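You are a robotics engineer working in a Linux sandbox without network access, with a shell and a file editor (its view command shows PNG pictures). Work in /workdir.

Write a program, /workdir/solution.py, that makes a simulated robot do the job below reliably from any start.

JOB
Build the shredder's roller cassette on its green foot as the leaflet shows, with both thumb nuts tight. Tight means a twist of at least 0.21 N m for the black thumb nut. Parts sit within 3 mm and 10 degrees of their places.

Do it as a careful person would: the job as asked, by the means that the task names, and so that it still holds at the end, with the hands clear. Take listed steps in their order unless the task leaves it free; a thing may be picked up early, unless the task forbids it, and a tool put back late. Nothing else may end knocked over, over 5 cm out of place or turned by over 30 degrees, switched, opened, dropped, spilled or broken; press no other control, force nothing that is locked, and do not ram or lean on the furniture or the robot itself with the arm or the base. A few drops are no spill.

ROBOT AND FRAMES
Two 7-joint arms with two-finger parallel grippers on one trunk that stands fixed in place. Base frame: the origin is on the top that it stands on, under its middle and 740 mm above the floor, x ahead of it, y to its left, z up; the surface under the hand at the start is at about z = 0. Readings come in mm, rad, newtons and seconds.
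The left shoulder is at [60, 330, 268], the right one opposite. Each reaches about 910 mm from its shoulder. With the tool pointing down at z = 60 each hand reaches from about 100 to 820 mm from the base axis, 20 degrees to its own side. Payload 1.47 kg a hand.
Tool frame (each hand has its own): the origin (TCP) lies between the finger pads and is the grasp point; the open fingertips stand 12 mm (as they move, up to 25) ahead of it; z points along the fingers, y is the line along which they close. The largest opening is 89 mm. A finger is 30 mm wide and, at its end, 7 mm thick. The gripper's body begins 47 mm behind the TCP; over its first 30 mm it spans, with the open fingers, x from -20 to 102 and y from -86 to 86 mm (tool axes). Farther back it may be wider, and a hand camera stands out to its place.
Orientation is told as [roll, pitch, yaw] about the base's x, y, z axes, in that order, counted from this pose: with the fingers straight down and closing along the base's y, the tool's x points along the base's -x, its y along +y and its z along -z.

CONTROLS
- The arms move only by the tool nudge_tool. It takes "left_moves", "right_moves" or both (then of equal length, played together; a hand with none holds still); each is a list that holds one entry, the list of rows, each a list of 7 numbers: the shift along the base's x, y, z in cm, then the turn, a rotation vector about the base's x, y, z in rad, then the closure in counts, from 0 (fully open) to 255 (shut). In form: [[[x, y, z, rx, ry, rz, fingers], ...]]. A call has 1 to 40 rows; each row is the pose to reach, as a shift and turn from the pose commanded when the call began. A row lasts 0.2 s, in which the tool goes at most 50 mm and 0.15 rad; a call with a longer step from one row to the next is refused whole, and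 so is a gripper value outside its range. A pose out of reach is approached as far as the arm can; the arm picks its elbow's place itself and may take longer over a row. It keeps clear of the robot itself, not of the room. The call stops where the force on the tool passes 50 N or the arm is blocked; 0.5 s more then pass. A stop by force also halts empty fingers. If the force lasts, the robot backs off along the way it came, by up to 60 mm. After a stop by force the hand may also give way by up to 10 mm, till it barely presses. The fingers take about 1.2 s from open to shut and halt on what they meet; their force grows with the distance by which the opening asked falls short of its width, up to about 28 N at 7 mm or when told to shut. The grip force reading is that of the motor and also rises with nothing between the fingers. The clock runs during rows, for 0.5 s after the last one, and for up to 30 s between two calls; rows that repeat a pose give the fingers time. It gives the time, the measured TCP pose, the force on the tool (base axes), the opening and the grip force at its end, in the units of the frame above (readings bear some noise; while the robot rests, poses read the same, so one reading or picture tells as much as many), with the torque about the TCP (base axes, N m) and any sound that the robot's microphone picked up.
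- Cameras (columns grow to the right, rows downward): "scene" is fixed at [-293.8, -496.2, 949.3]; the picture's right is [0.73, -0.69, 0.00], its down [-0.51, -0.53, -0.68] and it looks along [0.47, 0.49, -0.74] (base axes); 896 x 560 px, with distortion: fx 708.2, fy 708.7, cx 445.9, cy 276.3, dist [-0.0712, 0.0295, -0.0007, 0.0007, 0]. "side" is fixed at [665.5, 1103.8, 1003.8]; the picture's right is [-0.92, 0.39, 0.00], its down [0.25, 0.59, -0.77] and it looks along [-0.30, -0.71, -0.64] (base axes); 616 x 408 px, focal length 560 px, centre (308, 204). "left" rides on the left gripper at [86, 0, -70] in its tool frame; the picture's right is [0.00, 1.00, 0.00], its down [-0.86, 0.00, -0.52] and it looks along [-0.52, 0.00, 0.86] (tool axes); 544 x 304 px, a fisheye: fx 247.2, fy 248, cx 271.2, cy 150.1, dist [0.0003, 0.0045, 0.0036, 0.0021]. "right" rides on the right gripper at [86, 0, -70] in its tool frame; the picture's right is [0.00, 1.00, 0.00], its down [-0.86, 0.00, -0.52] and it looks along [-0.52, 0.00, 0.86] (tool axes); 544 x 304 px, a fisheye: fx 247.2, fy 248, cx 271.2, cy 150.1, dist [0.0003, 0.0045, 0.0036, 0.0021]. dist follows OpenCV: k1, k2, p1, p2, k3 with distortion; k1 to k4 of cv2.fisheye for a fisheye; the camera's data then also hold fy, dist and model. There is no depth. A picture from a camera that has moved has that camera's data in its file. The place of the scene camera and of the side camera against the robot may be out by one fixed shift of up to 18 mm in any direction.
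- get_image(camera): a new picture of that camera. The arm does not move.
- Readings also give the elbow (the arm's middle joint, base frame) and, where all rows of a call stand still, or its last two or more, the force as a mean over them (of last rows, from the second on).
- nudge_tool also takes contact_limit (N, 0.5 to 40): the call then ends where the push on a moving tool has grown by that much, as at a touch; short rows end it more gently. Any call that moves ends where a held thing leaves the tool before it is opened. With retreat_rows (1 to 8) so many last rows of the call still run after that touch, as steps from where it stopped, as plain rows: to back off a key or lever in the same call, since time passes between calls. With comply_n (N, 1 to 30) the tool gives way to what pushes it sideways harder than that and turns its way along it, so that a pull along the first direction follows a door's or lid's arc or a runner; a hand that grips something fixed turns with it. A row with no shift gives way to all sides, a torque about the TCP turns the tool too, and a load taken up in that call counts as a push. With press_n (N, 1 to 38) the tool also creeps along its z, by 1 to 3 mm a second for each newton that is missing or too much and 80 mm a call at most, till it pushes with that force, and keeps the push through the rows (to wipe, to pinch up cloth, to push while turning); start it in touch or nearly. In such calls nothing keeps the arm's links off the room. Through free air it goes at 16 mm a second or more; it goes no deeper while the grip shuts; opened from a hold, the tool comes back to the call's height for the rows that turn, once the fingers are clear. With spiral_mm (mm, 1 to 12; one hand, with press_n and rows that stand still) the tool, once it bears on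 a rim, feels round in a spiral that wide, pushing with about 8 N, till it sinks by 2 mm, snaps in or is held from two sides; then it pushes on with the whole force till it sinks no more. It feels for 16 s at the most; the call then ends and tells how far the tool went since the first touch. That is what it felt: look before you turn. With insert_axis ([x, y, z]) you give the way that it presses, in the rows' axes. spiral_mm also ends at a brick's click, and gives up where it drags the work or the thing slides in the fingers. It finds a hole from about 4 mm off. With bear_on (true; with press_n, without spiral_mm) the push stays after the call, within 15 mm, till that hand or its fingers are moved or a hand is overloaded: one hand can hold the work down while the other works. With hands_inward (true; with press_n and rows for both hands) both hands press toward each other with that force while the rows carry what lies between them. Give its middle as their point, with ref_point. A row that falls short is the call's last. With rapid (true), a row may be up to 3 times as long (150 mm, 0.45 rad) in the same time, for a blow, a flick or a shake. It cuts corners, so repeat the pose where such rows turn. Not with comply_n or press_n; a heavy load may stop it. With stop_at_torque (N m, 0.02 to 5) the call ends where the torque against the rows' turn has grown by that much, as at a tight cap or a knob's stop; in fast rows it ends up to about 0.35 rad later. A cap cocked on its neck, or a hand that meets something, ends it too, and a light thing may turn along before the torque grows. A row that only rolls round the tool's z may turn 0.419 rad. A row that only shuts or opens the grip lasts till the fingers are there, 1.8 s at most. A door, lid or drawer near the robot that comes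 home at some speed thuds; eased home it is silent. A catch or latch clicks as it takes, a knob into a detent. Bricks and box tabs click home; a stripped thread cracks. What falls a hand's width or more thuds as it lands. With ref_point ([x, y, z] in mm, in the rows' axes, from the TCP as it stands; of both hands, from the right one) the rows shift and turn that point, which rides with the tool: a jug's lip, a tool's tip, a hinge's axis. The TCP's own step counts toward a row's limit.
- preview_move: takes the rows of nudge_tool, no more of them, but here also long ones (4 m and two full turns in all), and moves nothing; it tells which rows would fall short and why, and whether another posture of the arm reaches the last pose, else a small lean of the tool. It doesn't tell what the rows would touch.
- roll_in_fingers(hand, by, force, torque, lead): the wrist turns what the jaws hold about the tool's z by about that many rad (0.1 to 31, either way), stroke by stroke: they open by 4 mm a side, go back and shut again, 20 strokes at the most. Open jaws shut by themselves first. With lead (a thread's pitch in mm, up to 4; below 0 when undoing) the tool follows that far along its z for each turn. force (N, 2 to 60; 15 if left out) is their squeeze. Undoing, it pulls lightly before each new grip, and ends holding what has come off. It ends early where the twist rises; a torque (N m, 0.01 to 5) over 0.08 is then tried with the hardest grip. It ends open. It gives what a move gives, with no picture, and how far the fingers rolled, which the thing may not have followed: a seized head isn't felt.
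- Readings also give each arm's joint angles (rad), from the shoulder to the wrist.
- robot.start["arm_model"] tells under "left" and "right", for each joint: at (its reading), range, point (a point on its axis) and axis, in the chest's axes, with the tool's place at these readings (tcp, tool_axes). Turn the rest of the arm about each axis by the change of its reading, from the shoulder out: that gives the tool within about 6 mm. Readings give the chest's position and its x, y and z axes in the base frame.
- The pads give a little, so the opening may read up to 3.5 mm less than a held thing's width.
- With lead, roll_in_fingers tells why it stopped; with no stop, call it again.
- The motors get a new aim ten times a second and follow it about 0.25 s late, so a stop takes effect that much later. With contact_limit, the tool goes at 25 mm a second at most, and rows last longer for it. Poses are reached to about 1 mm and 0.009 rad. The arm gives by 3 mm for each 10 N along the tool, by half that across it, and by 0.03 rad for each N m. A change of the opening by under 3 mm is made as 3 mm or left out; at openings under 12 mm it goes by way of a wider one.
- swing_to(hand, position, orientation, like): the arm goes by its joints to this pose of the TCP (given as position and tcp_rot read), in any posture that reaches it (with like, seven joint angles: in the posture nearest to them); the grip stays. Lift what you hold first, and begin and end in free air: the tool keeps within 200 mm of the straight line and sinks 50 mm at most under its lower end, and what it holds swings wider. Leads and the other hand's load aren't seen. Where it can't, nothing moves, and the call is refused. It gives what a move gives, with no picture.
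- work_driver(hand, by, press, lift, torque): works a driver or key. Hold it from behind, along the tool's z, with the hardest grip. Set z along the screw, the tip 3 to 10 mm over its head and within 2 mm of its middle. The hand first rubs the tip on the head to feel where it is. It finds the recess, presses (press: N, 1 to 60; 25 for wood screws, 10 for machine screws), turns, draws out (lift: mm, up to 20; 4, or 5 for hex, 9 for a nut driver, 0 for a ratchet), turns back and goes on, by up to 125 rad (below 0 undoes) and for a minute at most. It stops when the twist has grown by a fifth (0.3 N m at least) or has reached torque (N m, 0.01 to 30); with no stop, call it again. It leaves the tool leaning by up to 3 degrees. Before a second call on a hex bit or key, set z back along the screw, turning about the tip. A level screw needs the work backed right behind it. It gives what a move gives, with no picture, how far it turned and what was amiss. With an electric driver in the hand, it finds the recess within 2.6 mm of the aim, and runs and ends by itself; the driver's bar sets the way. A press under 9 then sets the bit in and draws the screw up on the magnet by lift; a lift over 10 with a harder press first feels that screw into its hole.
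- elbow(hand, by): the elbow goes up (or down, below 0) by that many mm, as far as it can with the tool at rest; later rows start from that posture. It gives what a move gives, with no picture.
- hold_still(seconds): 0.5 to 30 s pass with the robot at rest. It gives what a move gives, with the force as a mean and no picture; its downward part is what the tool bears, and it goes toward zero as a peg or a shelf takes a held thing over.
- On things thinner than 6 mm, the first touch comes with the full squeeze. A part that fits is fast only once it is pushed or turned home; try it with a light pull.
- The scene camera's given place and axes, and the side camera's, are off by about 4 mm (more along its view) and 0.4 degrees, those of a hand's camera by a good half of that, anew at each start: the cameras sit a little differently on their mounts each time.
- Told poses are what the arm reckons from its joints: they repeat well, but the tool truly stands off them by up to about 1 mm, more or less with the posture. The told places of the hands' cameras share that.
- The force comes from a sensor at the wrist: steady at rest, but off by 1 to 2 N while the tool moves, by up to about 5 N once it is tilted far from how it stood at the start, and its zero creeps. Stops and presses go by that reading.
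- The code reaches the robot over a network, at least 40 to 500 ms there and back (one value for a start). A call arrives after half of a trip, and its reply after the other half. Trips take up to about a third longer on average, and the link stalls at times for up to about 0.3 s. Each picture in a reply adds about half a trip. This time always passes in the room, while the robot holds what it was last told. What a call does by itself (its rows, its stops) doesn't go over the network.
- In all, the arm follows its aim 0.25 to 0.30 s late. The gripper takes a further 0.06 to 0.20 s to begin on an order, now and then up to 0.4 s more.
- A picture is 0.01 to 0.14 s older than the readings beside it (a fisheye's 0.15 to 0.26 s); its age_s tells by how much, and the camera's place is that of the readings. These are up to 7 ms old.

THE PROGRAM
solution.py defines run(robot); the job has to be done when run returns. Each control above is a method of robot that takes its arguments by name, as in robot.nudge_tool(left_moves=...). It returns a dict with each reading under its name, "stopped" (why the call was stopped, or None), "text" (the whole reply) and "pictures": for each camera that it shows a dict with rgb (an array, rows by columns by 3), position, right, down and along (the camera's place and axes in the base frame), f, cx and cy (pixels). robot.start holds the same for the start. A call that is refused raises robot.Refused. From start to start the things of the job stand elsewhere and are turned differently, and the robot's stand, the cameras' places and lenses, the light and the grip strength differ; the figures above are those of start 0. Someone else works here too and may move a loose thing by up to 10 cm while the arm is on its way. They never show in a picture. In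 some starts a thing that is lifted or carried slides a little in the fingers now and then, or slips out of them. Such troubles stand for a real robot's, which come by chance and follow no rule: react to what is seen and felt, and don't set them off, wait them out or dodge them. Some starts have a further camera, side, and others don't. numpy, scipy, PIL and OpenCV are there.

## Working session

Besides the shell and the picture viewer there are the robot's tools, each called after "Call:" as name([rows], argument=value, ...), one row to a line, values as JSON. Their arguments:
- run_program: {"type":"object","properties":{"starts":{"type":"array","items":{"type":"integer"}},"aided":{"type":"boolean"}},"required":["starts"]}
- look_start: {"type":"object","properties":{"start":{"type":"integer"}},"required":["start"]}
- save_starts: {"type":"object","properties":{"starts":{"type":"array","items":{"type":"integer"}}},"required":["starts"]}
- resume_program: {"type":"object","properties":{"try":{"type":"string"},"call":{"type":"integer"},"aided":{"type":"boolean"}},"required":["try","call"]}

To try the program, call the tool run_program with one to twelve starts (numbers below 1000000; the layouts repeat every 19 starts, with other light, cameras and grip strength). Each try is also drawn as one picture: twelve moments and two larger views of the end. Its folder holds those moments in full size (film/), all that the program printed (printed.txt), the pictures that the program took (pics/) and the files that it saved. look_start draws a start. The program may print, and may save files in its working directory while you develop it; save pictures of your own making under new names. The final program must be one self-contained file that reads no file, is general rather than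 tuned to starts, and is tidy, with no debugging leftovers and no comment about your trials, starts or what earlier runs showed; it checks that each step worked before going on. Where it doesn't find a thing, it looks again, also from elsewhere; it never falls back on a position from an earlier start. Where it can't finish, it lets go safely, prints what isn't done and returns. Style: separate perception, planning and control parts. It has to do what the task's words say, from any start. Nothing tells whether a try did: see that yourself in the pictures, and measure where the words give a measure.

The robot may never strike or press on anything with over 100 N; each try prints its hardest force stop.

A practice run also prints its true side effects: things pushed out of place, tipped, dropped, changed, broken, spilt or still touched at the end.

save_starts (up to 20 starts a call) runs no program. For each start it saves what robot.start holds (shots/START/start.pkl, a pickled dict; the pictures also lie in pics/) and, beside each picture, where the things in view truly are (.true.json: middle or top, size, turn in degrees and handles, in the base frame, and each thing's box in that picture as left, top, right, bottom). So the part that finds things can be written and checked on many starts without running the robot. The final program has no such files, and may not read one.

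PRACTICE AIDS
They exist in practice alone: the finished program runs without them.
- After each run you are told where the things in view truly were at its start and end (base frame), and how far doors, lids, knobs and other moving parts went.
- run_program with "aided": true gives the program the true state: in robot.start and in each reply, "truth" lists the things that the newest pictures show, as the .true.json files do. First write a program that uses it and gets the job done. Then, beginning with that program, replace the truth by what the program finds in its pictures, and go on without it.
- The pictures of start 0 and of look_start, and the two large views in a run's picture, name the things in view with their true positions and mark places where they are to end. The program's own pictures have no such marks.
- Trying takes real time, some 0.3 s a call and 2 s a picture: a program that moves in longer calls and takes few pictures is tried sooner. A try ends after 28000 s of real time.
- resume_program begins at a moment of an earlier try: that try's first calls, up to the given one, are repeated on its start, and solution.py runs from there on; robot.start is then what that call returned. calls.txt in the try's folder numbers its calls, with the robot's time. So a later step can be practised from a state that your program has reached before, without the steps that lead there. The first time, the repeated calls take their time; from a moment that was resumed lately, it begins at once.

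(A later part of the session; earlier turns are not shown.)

View /workdir/tmp/a.png

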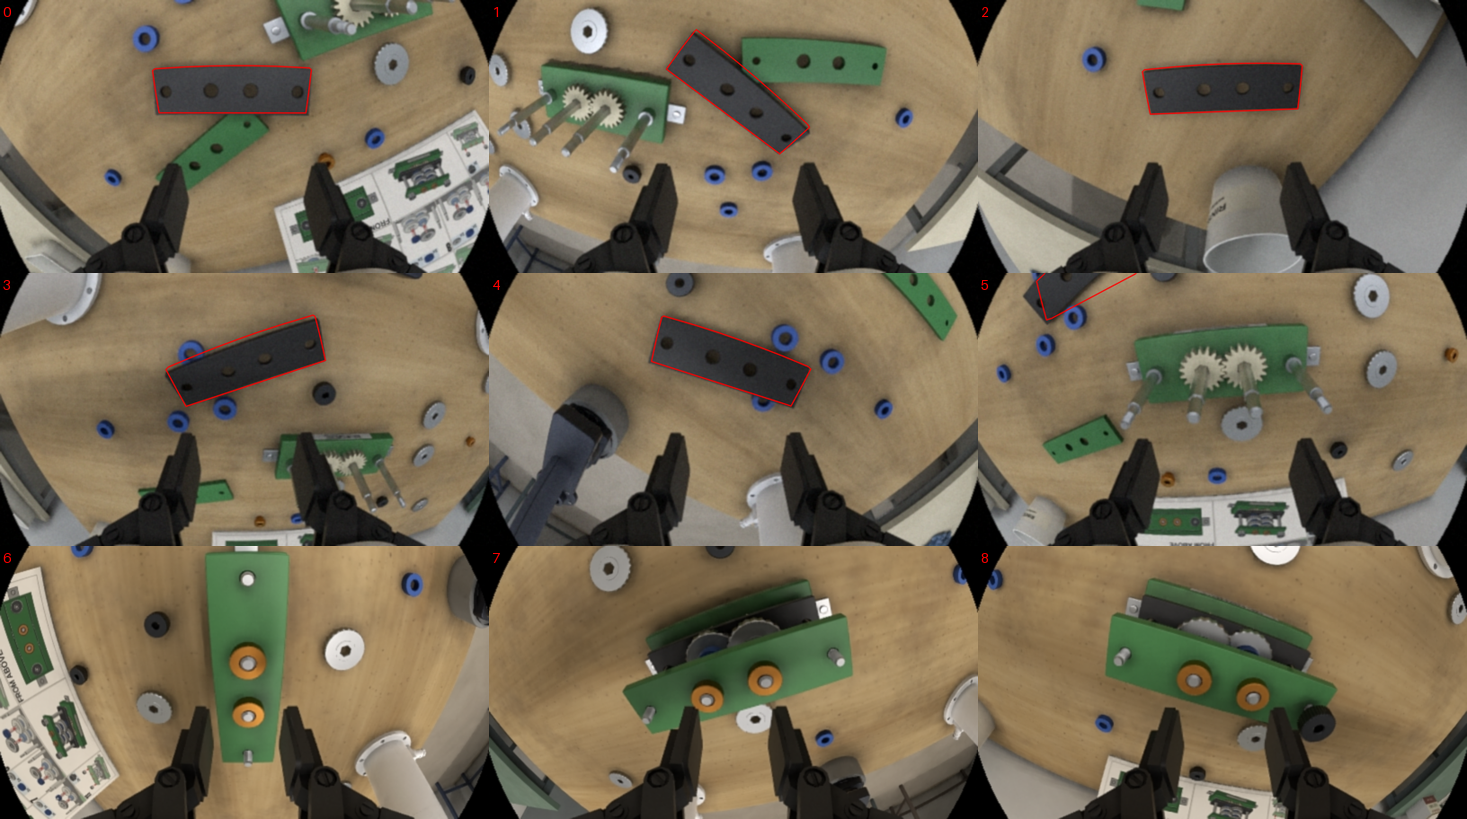

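```bash
cd /workdir && wc -l src/*.py && cat src/0_head.py src/1_picture.py
```

```text
  170 src/0_head.py
  131 src/1_picture.py
  161 src/2_fit.py
  323 src/3_find.py
  293 src/4_plan.py
  205 src/5_control.py
  462 src/6_job.py
 1745 total
"""Builds the shredder's roller cassette on its green foot, as the leaflet shows.

The file has four parts: perception (pictures to poses), planning (poses to grasps and
paths), control (the arms) and the job, which strings them together. Units are mm, rad and N.
"""
import copy
from collections import namedtuple
from dataclasses import dataclass
from functools import cache, cached_property, partial
from itertools import chain, islice, product

import cv2
import numpy as np
from scipy import ndimage
from scipy.spatial.transform import Rotation

deg = np.radians

# ------------------------------------------------------------------ the parts and the leaflet

# Colours are flags: a middling grey counts both as bright and as black.
UNSEEN, WOOD, BRIGHT, BLACK, BLUE, GREEN, BRONZE, OTHER = 0, 1, 2, 4, 8, 16, 32, 64

# width is the size across the jaws; a kind with a length is a flat bar along its own y, with
# bores for the shafts and holes for the posts; below its waist a kind has only a narrower neck.
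Kind = namedtuple("Kind", "name colour width height bore waist neck length hole hexagon", defaults=(0, 0, 0, 0, False))
GEAR = Kind("gear", BRIGHT, 48.4, 12, 12.9, hexagon=True)
RING = Kind("ring", BRIGHT, 55, 11, 13.5, hexagon=True)
SPACER = Kind("spacer", BLUE, 29.3, 11, 14.9)
BUSH = Kind("bush", BRONZE, 23.4, 18, 10.7, waist=9, neck=16)
NUT = Kind("thumb nut", BLACK, 28.5, 17.7, 9.4, waist=7, neck=16)
COVER = Kind("gear cover", BLACK, 54, 8, 16, length=180, hole=15)
PLATE = Kind("end plate", GREEN, 50, 10, 16.5, length=180, hole=9.5)
FOOT = Kind("foot", GREEN, 78.8, 18, 0, length=188.8)
DISCS, BARS = (GEAR, RING, SPACER, BUSH, NUT), (COVER, PLATE)

# The foot's frame: x runs away from the label, y to the left as seen from the label's side.
FOOT_HALF = np.array([39.4, 94.4])
FOOT_TOP = 18
SHAFT_Y, SHAFT_TOP = 22, 117.5
POST_Y, POST_TOP = 75, 121
HEXAGON_TOP = 95
PINS = [(SHAFT_Y, 4.9, SHAFT_TOP), (POST_Y, 3.9, POST_TOP)]

# A seat: where along the foot a part goes, the height of its underside, and its turn there.
Seat = namedtuple("Seat", "kind y z turn")


def leaflet():
    """The seats in the order of the leaflet's steps."""
    flats = {SHAFT_Y: deg(30), -SHAFT_Y: deg(40)}
    seats = [Seat(GEAR, y, FOOT_TOP, flats[y]) for y in (SHAFT_Y, -SHAFT_Y)]
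    seats.append(Seat(COVER, 0, 31, 0))
    for layer in range(5):
        y, z = SHAFT_Y * (-1) ** layer, 39 + RING.height * layer
        seats += [Seat(RING, y, z, flats[y]), Seat(SPACER, -y, z, 0)]
    seats.append(Seat(PLATE, 0, 96, 0))
    seats += [Seat(BUSH, y, 97, 0) for y in (SHAFT_Y, -SHAFT_Y)]
    return seats + [Seat(NUT, y, 106, 0) for y in (POST_Y, -POST_Y)]


# ------------------------------------------------------------------ the robot and its ways

BASES = {"left": (60.0, 330.0), "right": (60.0, -330.0)}
FULL_OPENING = 88.7
SHOULDER_Z, WRIST_LENGTH = 268, 247
USUAL_JOINTS = (-0.4, 0, 2, 0, 1.5, 0)
TOOL_DOWN = np.diag([-1.0, 1.0, -1.0])
MOUNT_DOUBT = np.array([5, 5, 5, 1, 1, 1])
# The gripper's body and its camera: from and to along the tool's x, half-width, start behind the TCP.
HAND_BLOCKS = [(-22, 22, 52, 47), (-40, 40, 52, 65), (-58, -30, 18, 75), (20, 112, 25, 62), (100, 130, 25, 90),
               (-50, 50, 50, 170)]
# The middles of balls that cover the hand, and how far they keep from those of the other arm.
HAND_BALLS = np.array([(0, 35, -25), (0, -35, -25), (75, 0, -85), (0, 0, -90), (0, 0, -170), (0, 0, -250)])
ARMS_APART = 155

# An upright body: its middle, yaw and half-sizes, the radius that rounds it off, and its top.
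Body = namedtuple("Body", "x y yaw half_x half_y rounding top")
STAND = [Body(*base, 0, 0, 0, 68, 330) for base in BASES.values()] + [
    Body(0, 0, 0, 0, 0, 50, 125), Body(-15, 0, 0, 90, 28, 0, 125), Body(-100, 0, 0, 100, 0, 30, np.inf)]

STEP, TURN_STEP = 44, 0.135     # the most that a row shifts and turns the hand
CARRY_Z = 165                   # the TCP's height at which the fingers pass over the pins
OVER_PARTS = 32                 # the height at which a load passes over the loose parts
LOWEST_OVER_PINS = 77           # the TCP's height at which the gripper's body still clears them
TALL = 290                      # nothing that stands on the bench is taken to be taller
HOVER = 62                      # how far before its grasp the hand looks at a part
TOUCH = 8                       # the push that counts as meeting something
SEATED = 3.5                    # a part seen no higher than this above its seat sits on it
STROKE = 4.8                    # one turn of the wrist on a nut
TILT_RANGE = (-0.6, 0.9)        # how far the hand can tilt with its fingertips on the bench
ASTRIDE = 24                    # the opening at which the fingers pass on both sides of a post
TIGHT = 0.21                    # N m

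# ------------------------------------------------------------------ geometry

# A pose of a hand: the TCP, the yaw, and the tilt about the closing line (camera up is positive).
Pose = namedtuple("Pose", "x y z yaw tilt")
# A place of a thing: x, y and z of its underside, its yaw, and its lean about the base's x and y.
X, Y, Z, YAW, LEAN_X, LEAN_Y = np.eye(6)


def wrap(angle, period=2 * np.pi):
    return (angle + period / 2) % period - period / 2


def heading(angle):
    return np.stack([np.cos(angle), np.sin(angle)], -1)


def apart(first, second, axes=2):
    return np.linalg.norm(np.subtract(first[:axes], second[:axes]))


def tool_axes(pose):
    return TOOL_DOWN @ Rotation.from_euler("yz", [pose[4], pose[3]]).as_matrix().T


def from_tool(points, pose):
    return points @ tool_axes(pose) + pose[:3]


def to_tool(points, pose):
    return (points - pose[:3]) @ tool_axes(pose).T


def box_distance(points, box):
    """The level distance from points to a box given by its middle, yaw and half-sizes."""
    local = (points - np.array(box[:2])) @ heading(box[2] + np.array([0, np.pi / 2])).T
    return np.linalg.norm(np.maximum(abs(local) - box[3:5], 0), axis=-1)


def turn_of(places):
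    places = np.asarray(places, float)
    return (Rotation.from_rotvec(places[..., [4, 5, 3]] * (1, 1, 0))
            * Rotation.from_rotvec(places[..., [4, 5, 3]] * (0, 0, 1))).as_matrix()


def blocks_of(kind, place):
    """Points on the edges of the one or two convex blocks that make up a thing at this place."""
    plan = heading(deg(np.arange(0, 360, 15)))
    if kind.length:
        plan = plan / abs(plan).max(1, keepdims=True) * (1, kind.length / kind.width)
    sizes = [(kind.width, kind.waist, kind.height), (kind.neck, 0, kind.waist)][:1 + bool(kind.waist)]
    blocks = [[(*point * width / 2, z) for z in ends for point in plan] for width, *ends in sizes]
    return np.array(blocks) @ turn_of(place).T + place[:3]


def body_of(kind, place):
    points = np.vstack(blocks_of(kind, place))
    size = (kind.width / 2, kind.length / 2, 0) if kind.length else (0, 0, kind.width / 2)
    return Body(*points.mean(0)[:2], place[3], *size, points[:, 2].max())


def seat_place(foot, seat):
    return foot + np.array([*seat.y * heading(foot[3] + np.pi / 2), seat.z, seat.turn, 0, 0])


def fingertip(opening):
    """How far ahead of the TCP the fingertips stand at this opening."""
    return np.sqrt(55 ** 2 - (opening / 2 - 8.9) ** 2) - 30.04


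def finger_outline(opening):
    """Corners (y, z) of one finger and of its linkage in the tool frame, and their half-widths."""
    y, z = opening / 2, fingertip(opening)
    knee = (55.7 + 0.34 * opening, -36 - 0.36 * opening)
    return [([(y, z), (y + 7, z), (y + 7, z - 12), (y, z - 12)], 16),
            ([(y, z - 9), (y + 13, z - 9), (y + 14, z - 50), (y, z - 50)], 16),
            ([(y + 6, z - 36), (y + 24, z - 38), knee, (knee[0], knee[1] - 16), (20, -60)], 13)]
# ================================================================== PERCEPTION

class Picture:
    """A colour picture with the model of its camera, placed in the base frame."""

    def __init__(self, data):
        self.smooth = cv2.GaussianBlur(np.asarray(data["rgb"], np.float32), (0, 0), 0.6)
        self.position = np.array(data["position"], float)
        self.axes = Rotation.from_matrix([data["right"], data["down"], data["along"]]).as_matrix()
        self.focal = np.array([data["f"], data.get("fy", data["f"])])
        self.centre = np.array([data["cx"], data["cy"]])
        self.fisheye = data.get("model") == "fisheye"
        self.dist = np.array(data.get("dist", [0, 0]), float)
        self.usable = np.pad(np.ones(np.subtract(self.smooth.shape[:2], 6), np.uint8), 3)

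    def remounted(self, error):
        """The same picture from a camera shifted (mm) and turned (0.01 rad) in its own axes."""
        other = copy.copy(self)
        other.position = self.position + error[:3] @ self.axes
        other.axes = Rotation.from_rotvec(error[3:] / 100).as_matrix() @ self.axes
        return other

    def project(self, points):
        local = (points - self.position) @ self.axes.T
        side = np.hypot(local[..., 0], local[..., 1]) + 1e-9
        angle = np.arctan2(side, local[..., 2])
        if self.fisheye:
            radius = angle * np.polyval([*self.dist[::-1], 1], angle ** 2)
        else:
            radius = np.tan(np.minimum(angle, 1.0))
            radius = radius * np.polyval([self.dist[1], self.dist[0], 1], radius ** 2)
        return self.centre + self.focal * local[..., :2] * (radius / side)[..., None]

    def sample(self, layer, pixels, method=cv2.INTER_LINEAR):
        """Values of a picture-sized layer at these pixels; zero outside the picture."""
        grid = pixels.reshape(len(pixels), -1, 2).astype(np.float32)
        return cv2.remap(layer, grid, None, method).reshape(pixels.shape[:-1] + layer.shape[2:])

    def at(self, layer, points):
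        return self.sample(layer, self.project(points), cv2.INTER_NEAREST)

    def hide(self, points):
        """Marks the outline of a convex body as unusable."""
        outline = cv2.convexHull(self.project(points).round().astype(np.int32))
        cv2.fillConvexPoly(self.usable, outline, 0)
        cv2.polylines(self.usable, [outline], True, 0, 3)

    def without(self, bodies):
        """The same picture with these convex bodies hidden."""
        other = copy.copy(self)
        other.usable = self.usable.copy()
        for points in bodies:
            other.hide(points)
        return other

    def hide_hand(self, pose, opening):
        """Marks the fingers and the dark corners of the lens as unusable."""
        rows, columns = np.indices(self.usable.shape)
        self.usable[np.hypot(columns - self.centre[0], rows - self.centre[1]) > 1.05 * self.focal[0]] = 0
        for corners, half in finger_outline(opening):
            for side in (1, -1):
                body = np.array([(x, side * y, z) for y, z in corners for x in (-half, half)])
                self.hide(from_tool(body, pose))

    @cached_property
    def tones(self):
        """Per pixel: redness, blueness and brightness, as logarithms."""
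        red, green, blue = np.log(self.smooth + 4).transpose(2, 0, 1)
        return np.dstack([red - green, blue - green, green])

    def wood_tone(self):
        """The tone of the bench top for this camera, from the stretch in front of the robot."""
        grid = ground_grid((100, -700), (600, 700), 10)
        tones = self.at(self.tones, grid)[self.at(self.usable, grid) > 0]
        return np.median(tones[(tones[:, 0] > 0) & (tones[:, 1] < -0.12) & (tones[:, 2] > 4)], axis=0)

    def sort_colours(self, wood):
        """Gives each pixel its colour, judged against the bench top's tone and its brightness near by."""
        red, blue, light = (self.tones - wood).transpose(2, 0, 1)
        wooden = (abs(red) < 0.07) & (abs(blue) < 0.11) & (light > -0.9) & (self.usable > 0)
        shade = cv2.blur(light * wooden, (71, 71)) / (cv2.blur(wooden.astype(float), (71, 71)) + 0.02)
        grey, lit = (red < -0.04) & (blue > 0.06), light - shade
        rules = [(UNSEEN, self.usable == 0),
                 (WOOD, wooden),
                 (BRONZE, (red > 0.09) & (blue < -0.12)),
                 (BLUE, (red < -0.24) & (blue > 0.52)),
                 (GREEN, (red < -0.3) & (blue < 0.15)),
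                 (BLACK, (lit < -0.9) | grey & (lit < -0.5)),
                 (BLACK | BRIGHT, grey & (lit < -0.15)),
                 (BRIGHT, grey)]
        self.colours = np.select([rule for _, rule in rules], [name for name, _ in rules], OTHER).astype(np.uint8)

    def share(self, colour, points):
        """Which share of the points that the picture shows has this colour; none if it shows few."""
        colours = self.at(self.colours, points)
        seen = colours[colours != UNSEEN]
        return np.mean(seen & colour > 0) if len(seen) > 0.4 * colours.size else 0.0

    def across(self, points, tangents):
        """The pixels of points on edges, and the picture's directions across those edges."""
        pixels = self.project(points)
        along = self.project(points + 0.1 * tangents) - pixels
        return pixels, along[..., ::-1] * (1, -1) / np.linalg.norm(along, axis=-1, keepdims=True)

    def contrast(self, points, tangents):
        """From 0 to 1: how clearly the colour changes across each of these edge points."""
        pixels, normals = self.across(points, tangents)
        step = self.sample(self.smooth, pixels + 0.8 * normals) - self.sample(self.smooth, pixels - 0.8 * normals)
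        step = np.linalg.norm(step, axis=-1) / (np.linalg.norm(self.sample(self.smooth, pixels), axis=-1) + 60)
        return step / (step + 0.12)

    def nearest_edges(self, points, tangents, reach):
        """Where the picture has an edge near each edge point: pixels, normals and whether it has one."""
        pixels, normals = self.across(points, tangents)
        steps = np.arange(-reach - 1, reach + 1.01, 0.25)
        lines = pixels[:, None] + steps[:, None] * normals[:, None]
        profile = self.sample(self.smooth, lines, cv2.INTER_CUBIC)
        slope = np.linalg.norm(profile[:, 4:] - profile[:, :-4], axis=2)
        before, here, after, steps = slope[:, :-2], slope[:, 1:-1], slope[:, 2:], steps[3:-3]
        merit = here * ((here >= before) & (here > after)) * np.exp(-0.8 * (steps / reach) ** 2)
        best = np.arange(len(pixels)), merit.argmax(1)
        bend = np.minimum(before[best] - 2 * here[best] + after[best], -1e-6)
        offsets = steps[best[1]] + np.clip(0.125 * (before[best] - after[best]) / bend, -0.25, 0.25)
        return pixels + offsets[:, None] * normals, normals, merit[best] > 4


def ground_grid(low, high, cell, height=0.0):
    x, y = np.meshgrid(np.arange(low[0], high[0], cell), np.arange(low[1], high[1], cell), indexing="ij")
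    return np.dstack([x, y, np.full(x.shape, height)])
```

```bash
cd /workdir && cat src/2_fit.py
```

```text
# ------------------------------------------------------------------ edge models
# An edge model is an array of rows: a point, then the edge's direction there.

def rim(radius, z, y=0.0, angles=None):
    angles = np.linspace(0, 2 * np.pi, int(12 + 1.3 * radius), False) if angles is None else angles
    x, across = heading(angles).T
    return np.c_[radius * x, y + radius * across, z + 0 * x, -across, x, 0 * x]


def border(corners, z, shares):
    """Points along the sides of a polygon whose corners run anticlockwise."""
    rows = []
    for first, second in zip(corners, np.roll(corners, -1, 0)):
        side = second - first
        rows += [[*(first + share * side), z, *side / np.linalg.norm(side), 0] for share in shares(side)]
    return np.array(rows)


def rectangle(half, z):
    corners = np.array([(1, -1), (1, 1), (-1, 1), (-1, -1)]) * half
    return border(corners, z, lambda side: np.linspace(0.07, 0.93, int(np.linalg.norm(side) / 8)))


def facing(edges, eye):
    """By how much the eye lies outside the upright face below each edge point, as a slope."""
    sight = eye - edges[:, :3]
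    return (sight[:, 0] * edges[:, 4] - sight[:, 1] * edges[:, 3]) / np.linalg.norm(sight, axis=1)


def part_edges(kind, eye):
    """The edges of a part as seen from a point in the part's own frame."""
    top, radius = kind.height, kind.width / 2
    if kind.hexagon:
        corners = kind.bore / np.sqrt(3) * heading(deg(np.arange(30, 390, 60)))
        bore = border(corners, top, lambda side: (0.2, 0.35, 0.5, 0.65, 0.8))
    else:
        bore = rim(kind.bore / 2, top)
    if kind is GEAR:
        tooth = [(19.3, -0.14), (24.4, -0.03), (24.4, 0.03), (19.3, 0.14)]
        corners = [r * heading(deg(20) * n + angle) for n in range(18) for r, angle in tooth]
        flanks = border(np.array(corners), top, lambda side: [0.5])
        return np.vstack([flanks, bore])
    if kind is RING:
        outline = rim(radius - 0.85, top - 0.35)
        return np.vstack([outline[facing(outline, eye) < 0.45], bore])
    if kind.length:
        outline = rectangle((radius, kind.length / 2), top)
        bore = np.vstack([rim(size / 2, top, side * y) for size, y in ((kind.bore, SHAFT_Y), (kind.hole, POST_Y))
                          for side in (1, -1)])
    else:
        outline = rim(radius, top)
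    near = facing(outline, eye) > 0.15
    lower = outline[near] - (0, 0, top - kind.waist, 0, 0, 0)
    return np.vstack([outline[~near] if kind.colour == BLACK else outline, lower, bore])


def foot_edges(eye):
    """The edges of the bare foot, its shafts and its posts as seen from a point in its frame."""
    outline = rectangle(FOOT_HALF, FOOT_TOP)
    slope = facing(outline, eye)
    edges = [outline[(slope < -0.03) | (slope > 0.15)]]
    for y, radius, top in [(side * y, *pin) for y, *pin in PINS for side in (1, -1)]:
        away = np.array([0, y]) - eye[:2]
        distance, bearing = np.linalg.norm(away), np.arctan2(away[1], away[0])
        if distance > 35:
            edges.append(rim(radius - 0.8, top - 0.7, y, bearing + np.linspace(-0.9, 0.9, 7)))
            for side in heading(bearing + np.array([1, -1]) * (np.pi / 2 + np.arcsin(radius / distance))):
                edges.append([[*(radius * side + (0, y)), z, 0, 0, 1] for z in np.linspace(102, 114, 6)])
    return np.vstack(edges)


def put(edges, places):
    """The points and directions of an edge model in the base frame, for one place or for many."""
    turn = np.swapaxes(turn_of(places), -1, -2)
    return edges[:, :3] @ turn + places[..., None, :3], edges[:, 3:] @ turn


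def visible(model, picture, place):
    """Those edges of a model, put at this place, that the picture can show."""
    edges = model((picture.position - place[:3]) @ turn_of(place))
    return edges[picture.at(picture.usable, put(edges, place)[0]) > 0]


# ------------------------------------------------------------------ fitting edge models

def fit_edges(views, size, reaches):
    """Finds the numbers, each of about unit size, with which views() lies on the pictures' edges.

    views(numbers) lists (picture, points, directions). Also gives the share of points that agree.
    """
    numbers = np.zeros(size)
    for reach in reaches:
        found = [picture.nearest_edges(points, tangents, reach) for picture, points, tangents in views(numbers)]
        pixels, normals, clear = (np.concatenate(column) for column in zip(*found))

        def misses(trial):
            expected = np.vstack([picture.project(points) for picture, points, _ in views(trial)])
            return ((expected - pixels) * normals).sum(1)

        miss = misses(numbers)
        slopes = np.array([misses(numbers + 0.01 * unit) - miss for unit in np.eye(size)]).T / 0.01
        step = np.zeros(size)
        for _ in range(5):
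            weighted = slopes.T * clear / (1 + ((miss + slopes @ step) / max(0.4, reach / 5)) ** 2)
            step = -np.linalg.solve(weighted @ slopes + np.eye(size), weighted @ miss + numbers)
        numbers = numbers + step
    return numbers, np.mean(clear & (abs(miss + slopes @ step) < 0.8))


def fit_part(picture, kind, guess, search, freedom):
    """The place of a part near a guess, and the share of its edges that the picture bears out.

    search lists the changes of the place that are tried first; freedom lists the ways in which
    the best of them is then refined, each as large as the doubt along it.
    """
    model = partial(part_edges, kind)
    edges = visible(model, picture, guess)
    if len(edges) < 12:
        return guess, 0.0
    trials = guess + search
    start = trials[picture.contrast(*put(edges, trials)).mean(1).argmax()]
    edges = visible(model, picture, start)
    if len(edges) < 12:
        return guess, 0.0
    numbers, agreement = fit_edges(lambda trial: [(picture, *put(edges, start + trial @ freedom))],
                                   len(freedom), (2.5, 2, 1.5))
    place = start + numbers @ freedom
    return hexagon_turn(picture, kind, place) if kind is RING else place, agreement


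def hexagon_turn(picture, kind, place):
    """The place with the yaw at which the dark corners of a part's hexagonal bore stand."""
    angles, flats = deg(np.arange(0, 360, 4)), kind.bore / 2
    rims = np.array([put(rim(flats * size, kind.height, angles=angles), place)[0] for size in (1, 1.05, 1.1, 1.15)])
    light = picture.sample(picture.tones[..., 2], picture.project(rims)).mean(0)
    return place + YAW * np.angle(light @ np.exp(6j * angles)) / 6


def lattice(*axes):
    """All sums of steps along several ways; each axis is a way and its list of steps."""
    sums = np.zeros((1, 6))
    for way, steps in axes:
        sums = (sums[:, None] + np.outer(steps, way)).reshape(-1, 6)
    return sums


def calibrate(pictures, foot):
    """The foot's place and the error of a hand camera's mount, from views at several yaws."""
    mount, freedom = np.zeros(6), np.array([10 * X, 10 * Y, 0.1 * YAW])
    for reaches in ((8, 6, 5, 4), (3, 2, 2, 1.5)):
        models = [visible(foot_edges, picture.remounted(mount), foot) for picture in pictures]

        def views(trial):
            return [(picture.remounted(mount + trial[3:] * MOUNT_DOUBT), *put(edges, foot + trial[:3] @ freedom))
                    for picture, edges in zip(pictures, models)]

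        numbers, agreement = fit_edges(views, 9, reaches)
        foot, mount = foot + numbers[:3] @ freedom, mount + numbers[3:] * MOUNT_DOUBT
    return foot, mount, agreement
```

```bash
cd /workdir && cat src/3_find.py
```

```text
# ------------------------------------------------------------------ finding things

@dataclass(eq=False)
class Part:
    """A part that was seen: from how far at the nearest, how often, and whether it is certain how it lies."""
    kind: Kind
    place: np.ndarray
    distance: float = 0.0
    sightings: int = 1
    certain: bool = False

    @property
    def flat(self):
        """Whether it lies on the bench the right way up."""
        return not self.place[[2, 4, 5]].any()


def outline_of(kind, place, margin=0.0, z=0.0):
    """Points around a thing at this place, that far outside it and that high above its underside."""
    radius = kind.width / 2 + margin
    return put(rectangle((radius, kind.length / 2 + margin), z) if kind.length else rim(radius, z), place)[0]


def face_of(kind, place):
    """Points on the top face of a thing at this place."""
    return outline_of(kind, place, -min(8, (kind.width - kind.bore) / 4), kind.height)


def disc(radius):
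    return cv2.getStructuringElement(cv2.MORPH_ELLIPSE, (2 * int(radius) + 1,) * 2)


def top_view(picture, height, cell):
    """The picture's colours on a level plane, as far as the camera looks down steeply enough."""
    grid = ground_grid(picture.position[:2] - 480, picture.position[:2] + 480, cell, height)
    steep = np.linalg.norm(grid[..., :2] - picture.position[:2], axis=-1) < 1.45 * picture.position[2]
    return picture.at(picture.colours, grid) * steep, grid[..., :2]


def patches_of(colours, colour, cell):
    """Where a top view has this colour, with bores and other small gaps filled."""
    patches = cv2.morphologyEx(np.minimum(colours & colour, 1), cv2.MORPH_CLOSE, disc(1))
    _, gaps, stats, _ = cv2.connectedComponentsWithStats(1 - patches, connectivity=4)
    return patches | (stats[:, cv2.CC_STAT_AREA] * cell ** 2 < 600)[gaps]


def round_patches(picture, kinds):
    """The kinds and rough places of round patches that have a part's colour and size."""
    colours, grid = top_view(picture, 9, 2)
    for kind in kinds:
        depth = cv2.distanceTransform(patches_of(colours, kind.colour, 2), cv2.DIST_L2, 5) * 4 / kind.width
        cores = (depth > 0.7) & (depth < 1.45) & (depth > cv2.dilate(depth, disc(kind.width / 4)) - 0.1)
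        _, _, stats, middles = cv2.connectedComponentsWithStats(cores.astype(np.uint8))
        for (_, _, *size, _), middle in zip(stats[1:], middles[1:]):
            if max(size) < 0.35 * kind.width:
                yield kind, np.array([*grid[0, 0] + 2 * middle[::-1], 0, 0, 0, 0])


def bar_patches(picture, kinds):
    """The kinds and rough places of bars that fill a patch of their colour and stand out from it."""
    colours, grid = top_view(picture, 9, 4)
    around = ground_grid((-112, -112), (113, 113), 4)[..., :2]
    for kind in kinds:
        patches = patches_of(colours, kind.colour, 4)
        _, _, stats, _ = cv2.connectedComponentsWithStats(patches)
        for left, top, columns, rows, area in stats[1:]:
            if not 0.6 < 16 * area / (kind.width * kind.length) < 4:
                continue
            crop, trials = np.s_[top:top + rows, left:left + columns], []
            for yaw in deg(np.arange(0, 180, 4)):
                beyond = box_distance(around, (0, 0, yaw, kind.width / 2, kind.length / 2))
                inside, band = beyond == 0, (beyond > 2) & (beyond < 14)
                merit = cv2.filter2D(patches[crop].astype(np.float32), -1, inside / inside.sum() - band / band.sum(),
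                                     borderType=cv2.BORDER_CONSTANT)
                trials.append((merit.max(), *grid[crop].reshape(-1, 2)[merit.argmax()], 0, yaw, 0, 0))
            if max(trials)[0] > 0.5:
                yield kind, np.array(max(trials)[1:])


def fit_flat(picture, kind, guess):
    steps = np.arange(-6, 6.1, 1.5)
    turns = deg(np.arange(-30, 30, 4)) if kind.hexagon else deg([-3, 0, 3]) if kind.length else [0]
    return fit_part(picture, kind, guess, lattice((X, steps), (Y, steps), (YAW, turns)),
                    np.array([5 * X, 5 * Y, 0.1 * YAW]))


def fit_on_bench(picture, kind, guess):
    """The place of a part that lies flat near a guess, or None, and how well it shows."""
    place, agreement = fit_flat(picture, kind, guess)
    if (agreement < 0.55 or picture.share(kind.colour, face_of(kind, place)) < 0.6
            or picture.share(WOOD, outline_of(kind, place, 12, kind.height / 2)) < 0.45):
        return None, 0.0
    return place, agreement


def find_parts(picture):
    """The parts that lie flat on the bench in this picture."""
    parts = []
    for kind, guess in [*round_patches(picture, DISCS), *bar_patches(picture, BARS)]:
        place, agreement = fit_on_bench(picture, kind, guess)
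        if place is not None and np.mean(picture.at(picture.usable, outline_of(kind, place, 3))) > 0.88:
            parts.append((agreement, Part(kind, place, np.linalg.norm(place[:3] - picture.position))))
    return [part for agreement, part in parts
            if not any(more > agreement and apart(other.place, part.place) < 15 for more, other in parts)]


def find_foot(picture):
    """The rough place of the bare foot, with its label toward the robot, or None."""
    for _, guess in bar_patches(picture, [FOOT]):
        steps = np.arange(-12, 12.1, 2)
        trials = guess + lattice((X, steps), (Y, steps), (YAW, deg(np.arange(-6, 6.1, 2))))
        edges = visible(foot_edges, picture, guess)
        if len(edges) < 50:
            continue
        contrast = picture.contrast(*put(edges, trials)).mean(1)
        place = trials[contrast.argmax()]
        if contrast.max() > 0.4 and picture.share(WOOD, outline_of(FOOT, place, 20, 9)) > 0.5:
            place[3] = wrap(place[3] + np.pi * (heading(place[3]) @ place[:2] < 0))
            return place
    return None


def fit_in_hand(picture, kind, guess, yaw):
    """The place of a held part, or None. The part may have slid or tipped between the pads.

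    One picture tells little about the distance, so the plainest account of it is preferred.
    """
    forward, sideways = heading(yaw) @ [X, Y], heading(yaw + np.pi / 2) @ [X, Y]
    pitch = heading(yaw + np.pi / 2) @ [LEAN_X, LEAN_Y]
    across, along = (forward + Z) / 2, (forward - Z) / 2
    slack = [(sideways, (-1.2, 0, 1.2)), (YAW, deg([-4, 0, 4]) if kind.hexagon else [0])]
    accounts = [(0, [(across, (-1.2, 0, 1.2))]),
                (0.08, [(Z, np.arange(-11, 9))]),
                (0.08, [(forward, np.arange(-14, 15))]),
                (0.16, [(Z, np.arange(-10, 9)), (forward, np.arange(-10, 11, 2))]),
                (0.16, [(Z, np.arange(-8, 9)), (pitch, deg(np.arange(-15, 16, 3)))])]
    fits = []
    for doubt, moves in accounts:
        place, agreement = fit_part(picture, kind, guess, lattice(*slack, *moves),
                                    np.array([2 * across, 0.25 * along, sideways, 0.05 * YAW, 0.01 * pitch]))
        fits.append((agreement - doubt, place))
    merit, place = max(fits, key=lambda fit: fit[0])
    note("  in hand", np.array([fit[0] for fit in fits]), (place - guess) @ np.array([forward, sideways, Z, YAW * 57.3, pitch * 57.3]).T)  #D
    return place if merit > 0.35 else None


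def pins_of(foot, z):
    """Points around each shaft and each post from this height up."""
    return [put(np.vstack([rim(6.5, z, y), rim(5, POST_TOP, y)]), foot)[0] for y in (SHAFT_Y, -SHAFT_Y, POST_Y, -POST_Y)]


def fit_on_pins(picture, foot, seat):
    """The place of the part that sits in a seat or hangs above it, or None. A bar may hang askew."""
    kind, home = seat.kind, seat_place(foot, seat)
    picture = picture.without(pins_of(foot, seat.z + kind.height))
    askew = heading(foot[3]) @ [LEAN_X, LEAN_Y]
    search = lattice((Z, np.arange(-5, POST_TOP + 2 - seat.z, 0.5)), (askew, deg(range(-4, 5, 2)) if kind.length else [0]))
    place, agreement = fit_part(picture, kind, home, search, np.array([0.3 * X, 0.3 * Y, 3 * Z, 0.03 * YAW, 0.01 * askew]))
    note("  on pins", agreement, picture.share(kind.colour, face_of(kind, place)), place[2] - seat.z, np.degrees(place @ askew))  #D
    return place if agreement > 0.5 and picture.share(kind.colour, face_of(kind, place)) > 0.6 else None


def stray_spots(views, kind, grid, least):
    """The middles of the lumps, in a grid of points 4 mm apart, that get so many votes as a stray part."""
    votes = np.array([picture.at(evidence, grid) for picture, evidence in views])
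    lumps, count = ndimage.label((votes.sum(0) >= least) & (votes.min(0) > -1))
    spots = []
    for lump in (lumps == index for index in range(1, count + 1)):
        if 16 * len(np.unique(grid[lump][:, :2], axis=0)) > 6 * kind.width:
            weights = 4 ** votes.sum(0)[lump]
            spots.append((weights.sum(), np.average(grid[lump], 0, weights)))
    return [middle for _, middle in sorted(spots, key=lambda spot: -spot[0])]


def likeness(views, kind, place):
    """How well the outline of a part at this place covers the evidence; it should not float or sink."""
    blocks, areas = blocks_of(kind, place), []
    for picture, evidence in views:
        drawn = np.zeros(evidence.shape, np.uint8)
        for corners in picture.project(blocks):
            cv2.fillConvexPoly(drawn, cv2.convexHull((16 * corners).astype(np.int32)), 1, shift=4)
        areas.append(evidence[drawn > 0].sum() * (apart(place, picture.position, 3) / picture.focal[0]) ** 2)
    lowest, full = blocks[..., 2].min(), kind.width * (kind.length or 0.8 * kind.width)
    return np.mean(areas) / full + 0.05 * min(lowest, 0) - 0.004 * min(lowest, 12)


def fit_stray(views, kind, spot):
    """The place of a part that may lie any way up near a spot, or None."""
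    def place_at(numbers):
        place = numbers * (1, 1, 1, 0.04, 0.04, 0.04)
        return place - np.r_[turn_of(place)[:, 2] * (kind.waist + kind.height) / 2, 0, 0, 0]

    def climb(numbers, steps):
        best = likeness(views, kind, place_at(numbers))
        for step, way in product(steps, [X, Y, Z, LEAN_X, LEAN_Y, YAW][:5 + bool(kind.length)]):
            for change in (step * way, -step * way):
                while (merit := likeness(views, kind, place_at(numbers + change))) > best:
                    best, numbers = merit, numbers + change
        return best, numbers

    if kind.length:
        turns = [(yaw, 0, 0) for yaw in deg(np.arange(0, 180, 15))]
    else:
        turns = [(0, 0, 0), (0, np.pi, 0)] + [(0, *lean * heading(bearing))
                                             for lean in (0.5, np.pi / 2) for bearing in deg(np.arange(0, 360, 45))]
    rough = sorted((climb(np.r_[spot, np.divide(turn, 0.04)], (4, 2)) for turn in turns), key=lambda fit: -fit[0])
    fine = sorted((climb(numbers, (4, 2, 2, 1, 1, 0.5)) for _, numbers in rough[:5]), key=lambda fit: -fit[0])
    note("  stray", kind.name, spot, " ".join(f"{m:.2f}/{place_at(n)[2]:.0f}/{np.degrees(np.arccos(turn_of(place_at(n))[2, 2])):.0f}" for m, n in fine))  #D
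    return place_at(fine[0][1]) if fine[0][0] > 0.35 else None


def flat_if_seen_so(pictures, kind, place):
    """The place flat on the bench near this one if the edges in all views agree on that, or else this one."""
    guess = np.r_[blocks_of(kind, place)[0].mean(0)[:2], 0, place[3], 0, 0]
    places, agreements = zip(*(fit_flat(picture, kind, guess) for picture in pictures))
    middle = np.median(places, axis=0)
    note("  flat?", np.array(agreements), np.array([apart(seen, middle) for seen in places]))  #D
    if np.mean(agreements) > 0.72 and np.mean([apart(seen, middle) for seen in places]) < 1.2:
        return places[np.argmax(agreements)]
    return place


class Bench:
    """What the pictures have told of the bench: its bare stretches, the foot and the parts."""

    CELL = 4
    LEVELS = (0, 50, 90, 140)

    def __init__(self):
        self.grid = ground_grid((-300, -1100), (1100, 1100), self.CELL)
        self.clear = np.zeros((len(self.LEVELS), *self.grid.shape[:2]), np.uint8)
        self.foot = None
        self.loose = []
        self.built = []

    def note_wood(self, picture, doubt=0):
        """Marks the cells, at each level, through which the picture sees the bench top."""
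        wood = cv2.morphologyEx((picture.colours == WOOD).astype(np.uint8), cv2.MORPH_OPEN, disc(3))
        for index, level in enumerate(self.LEVELS):
            if level < picture.position[2] - 60:
                self.clear[index:] |= cv2.erode(picture.at(wood, self.grid + (0, 0, level)), disc(doubt / self.CELL))

    def note_parts(self, picture):
        """Forgets the parts in whose place the picture shows wood, and enters those that it shows."""
        self.loose = [part for part in self.loose if apart(part.place, picture.position) > 1.2 * picture.position[2]
                      or picture.share(WOOD, face_of(part.kind, part.place) - (0, 0, 4)) < 0.8]
        for part in find_parts(picture):
            if self.is_taken(part.place):
                continue
            twins = [old for old in self.loose if apart(old.place, part.place) < 0.7 * part.kind.width]
            if not all(old.flat for old in twins):
                continue
            same = [old for old in twins if old.kind is part.kind and apart(old.place, part.place) < 14]
            nearest = min([part] + same, key=lambda seen: seen.distance - 30 * (seen is part))
            nearest.sightings = 1 + sum(old.sightings for old in same)
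            nearest.certain = any(old.certain for old in same)
            if same or not any(old.distance < part.distance - 100 for old in twins):
                self.loose = [old for old in self.loose if old not in twins] + [nearest]
                if nearest.sightings > 1:
                    self.note_low(nearest.kind, nearest.place, 14)

    def note_low(self, kind, place, margin):
        """What hides the wood here is a known thing and not a tall one."""
        body = body_of(kind, place)
        self.clear |= box_distance(self.grid[..., :2], body) < body.rounding + margin

    def note_foot(self, place):
        self.foot = place
        self.loose = [part for part in self.loose if not self.is_taken(part.place)]
        self.note_low(FOOT, place, 36)

    def is_taken(self, places):
        """Whether the robot or the foot stands there, so that no loose part can lie flat."""
        return np.any([box_distance(places[..., :2], body) < body.rounding + 8
                       for body in STAND + self.foot_bodies()[:2]], axis=0)

    def foot_bodies(self):
        if self.foot is None:
            return []
        x, y, _, yaw = self.foot[:4]
        return [body_of(FOOT, self.foot), Body(x, y, yaw, 15, 122, 0, 8)] + [
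            Body(*self.foot[:2] + side * along * heading(yaw + np.pi / 2), 0, 0, 0, 8, top)
            for along, _, top in PINS for side in (1, -1)]

    def evidence(self, picture, kind):
        """The picture, and per pixel: 1 for a part of this kind that isn't known yet, down to -1 for bare wood."""
        known = [part for part in self.loose if part.certain or part.kind is not kind and part.sightings > 1]
        alike = [block for part in known + self.built + [Part(FOOT, self.foot)]
                 if part.kind.colour | kind.colour in (kind.colour, BLACK | BRIGHT)
                 for block in blocks_of(part.kind, part.place)]
        alike += pins_of(self.foot, max([FOOT_TOP] + [part.place[2] for part in self.built]))
        colours = picture.colours * picture.without(alike).usable
        rules = [colours & kind.colour > 0, colours == WOOD, np.isin(colours, (BRIGHT, BLUE, GREEN, BRONZE))]
        return picture, np.select(rules, [1, -1, -0.4]).astype(np.float32)

    def suspects(self, pictures, kind):
        """Spots where these pictures show a kind's colour on what was bare bench."""
        grid = self.grid + (0, 0, 10)
        grid[(self.clear[0] == 0) | self.is_taken(grid), 2] = 2000
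        return stray_spots([self.evidence(picture, kind) for picture in pictures], kind, grid, 0.5) if pictures else []

    def note_stray(self, pictures, kind, spot):
        """Enters the part that close views of a spot show there, however it lies; tells whether they do."""
        views = [self.evidence(picture, kind) for picture in pictures]
        grid = np.stack([ground_grid(spot[:2] - 110, spot[:2] + 110, 4, z) for z in range(2, 135, 4)])
        for middle in stray_spots(views, kind, grid, 1.5)[:2]:
            place = fit_stray(views, kind, middle)
            if place is not None:
                part = Part(kind, flat_if_seen_so(pictures, kind, place), 250, 2, certain=True)
                self.loose = [old for old in self.loose if old.certain or apart(old.place, middle) > 25] + [part]
                self.note_low(kind, part.place, 14)
                return True
        return False

    def doubt(self, kind, spot):
        """It is no longer certain how a part at this spot lies, or that it is there."""
        for part in self.parts(kind):
            part.certain = apart(part.place, spot) > 20

    def parts(self, kind, certain=True):
        return [part for part in self.loose if part.kind is kind and part.certain == certain]
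```

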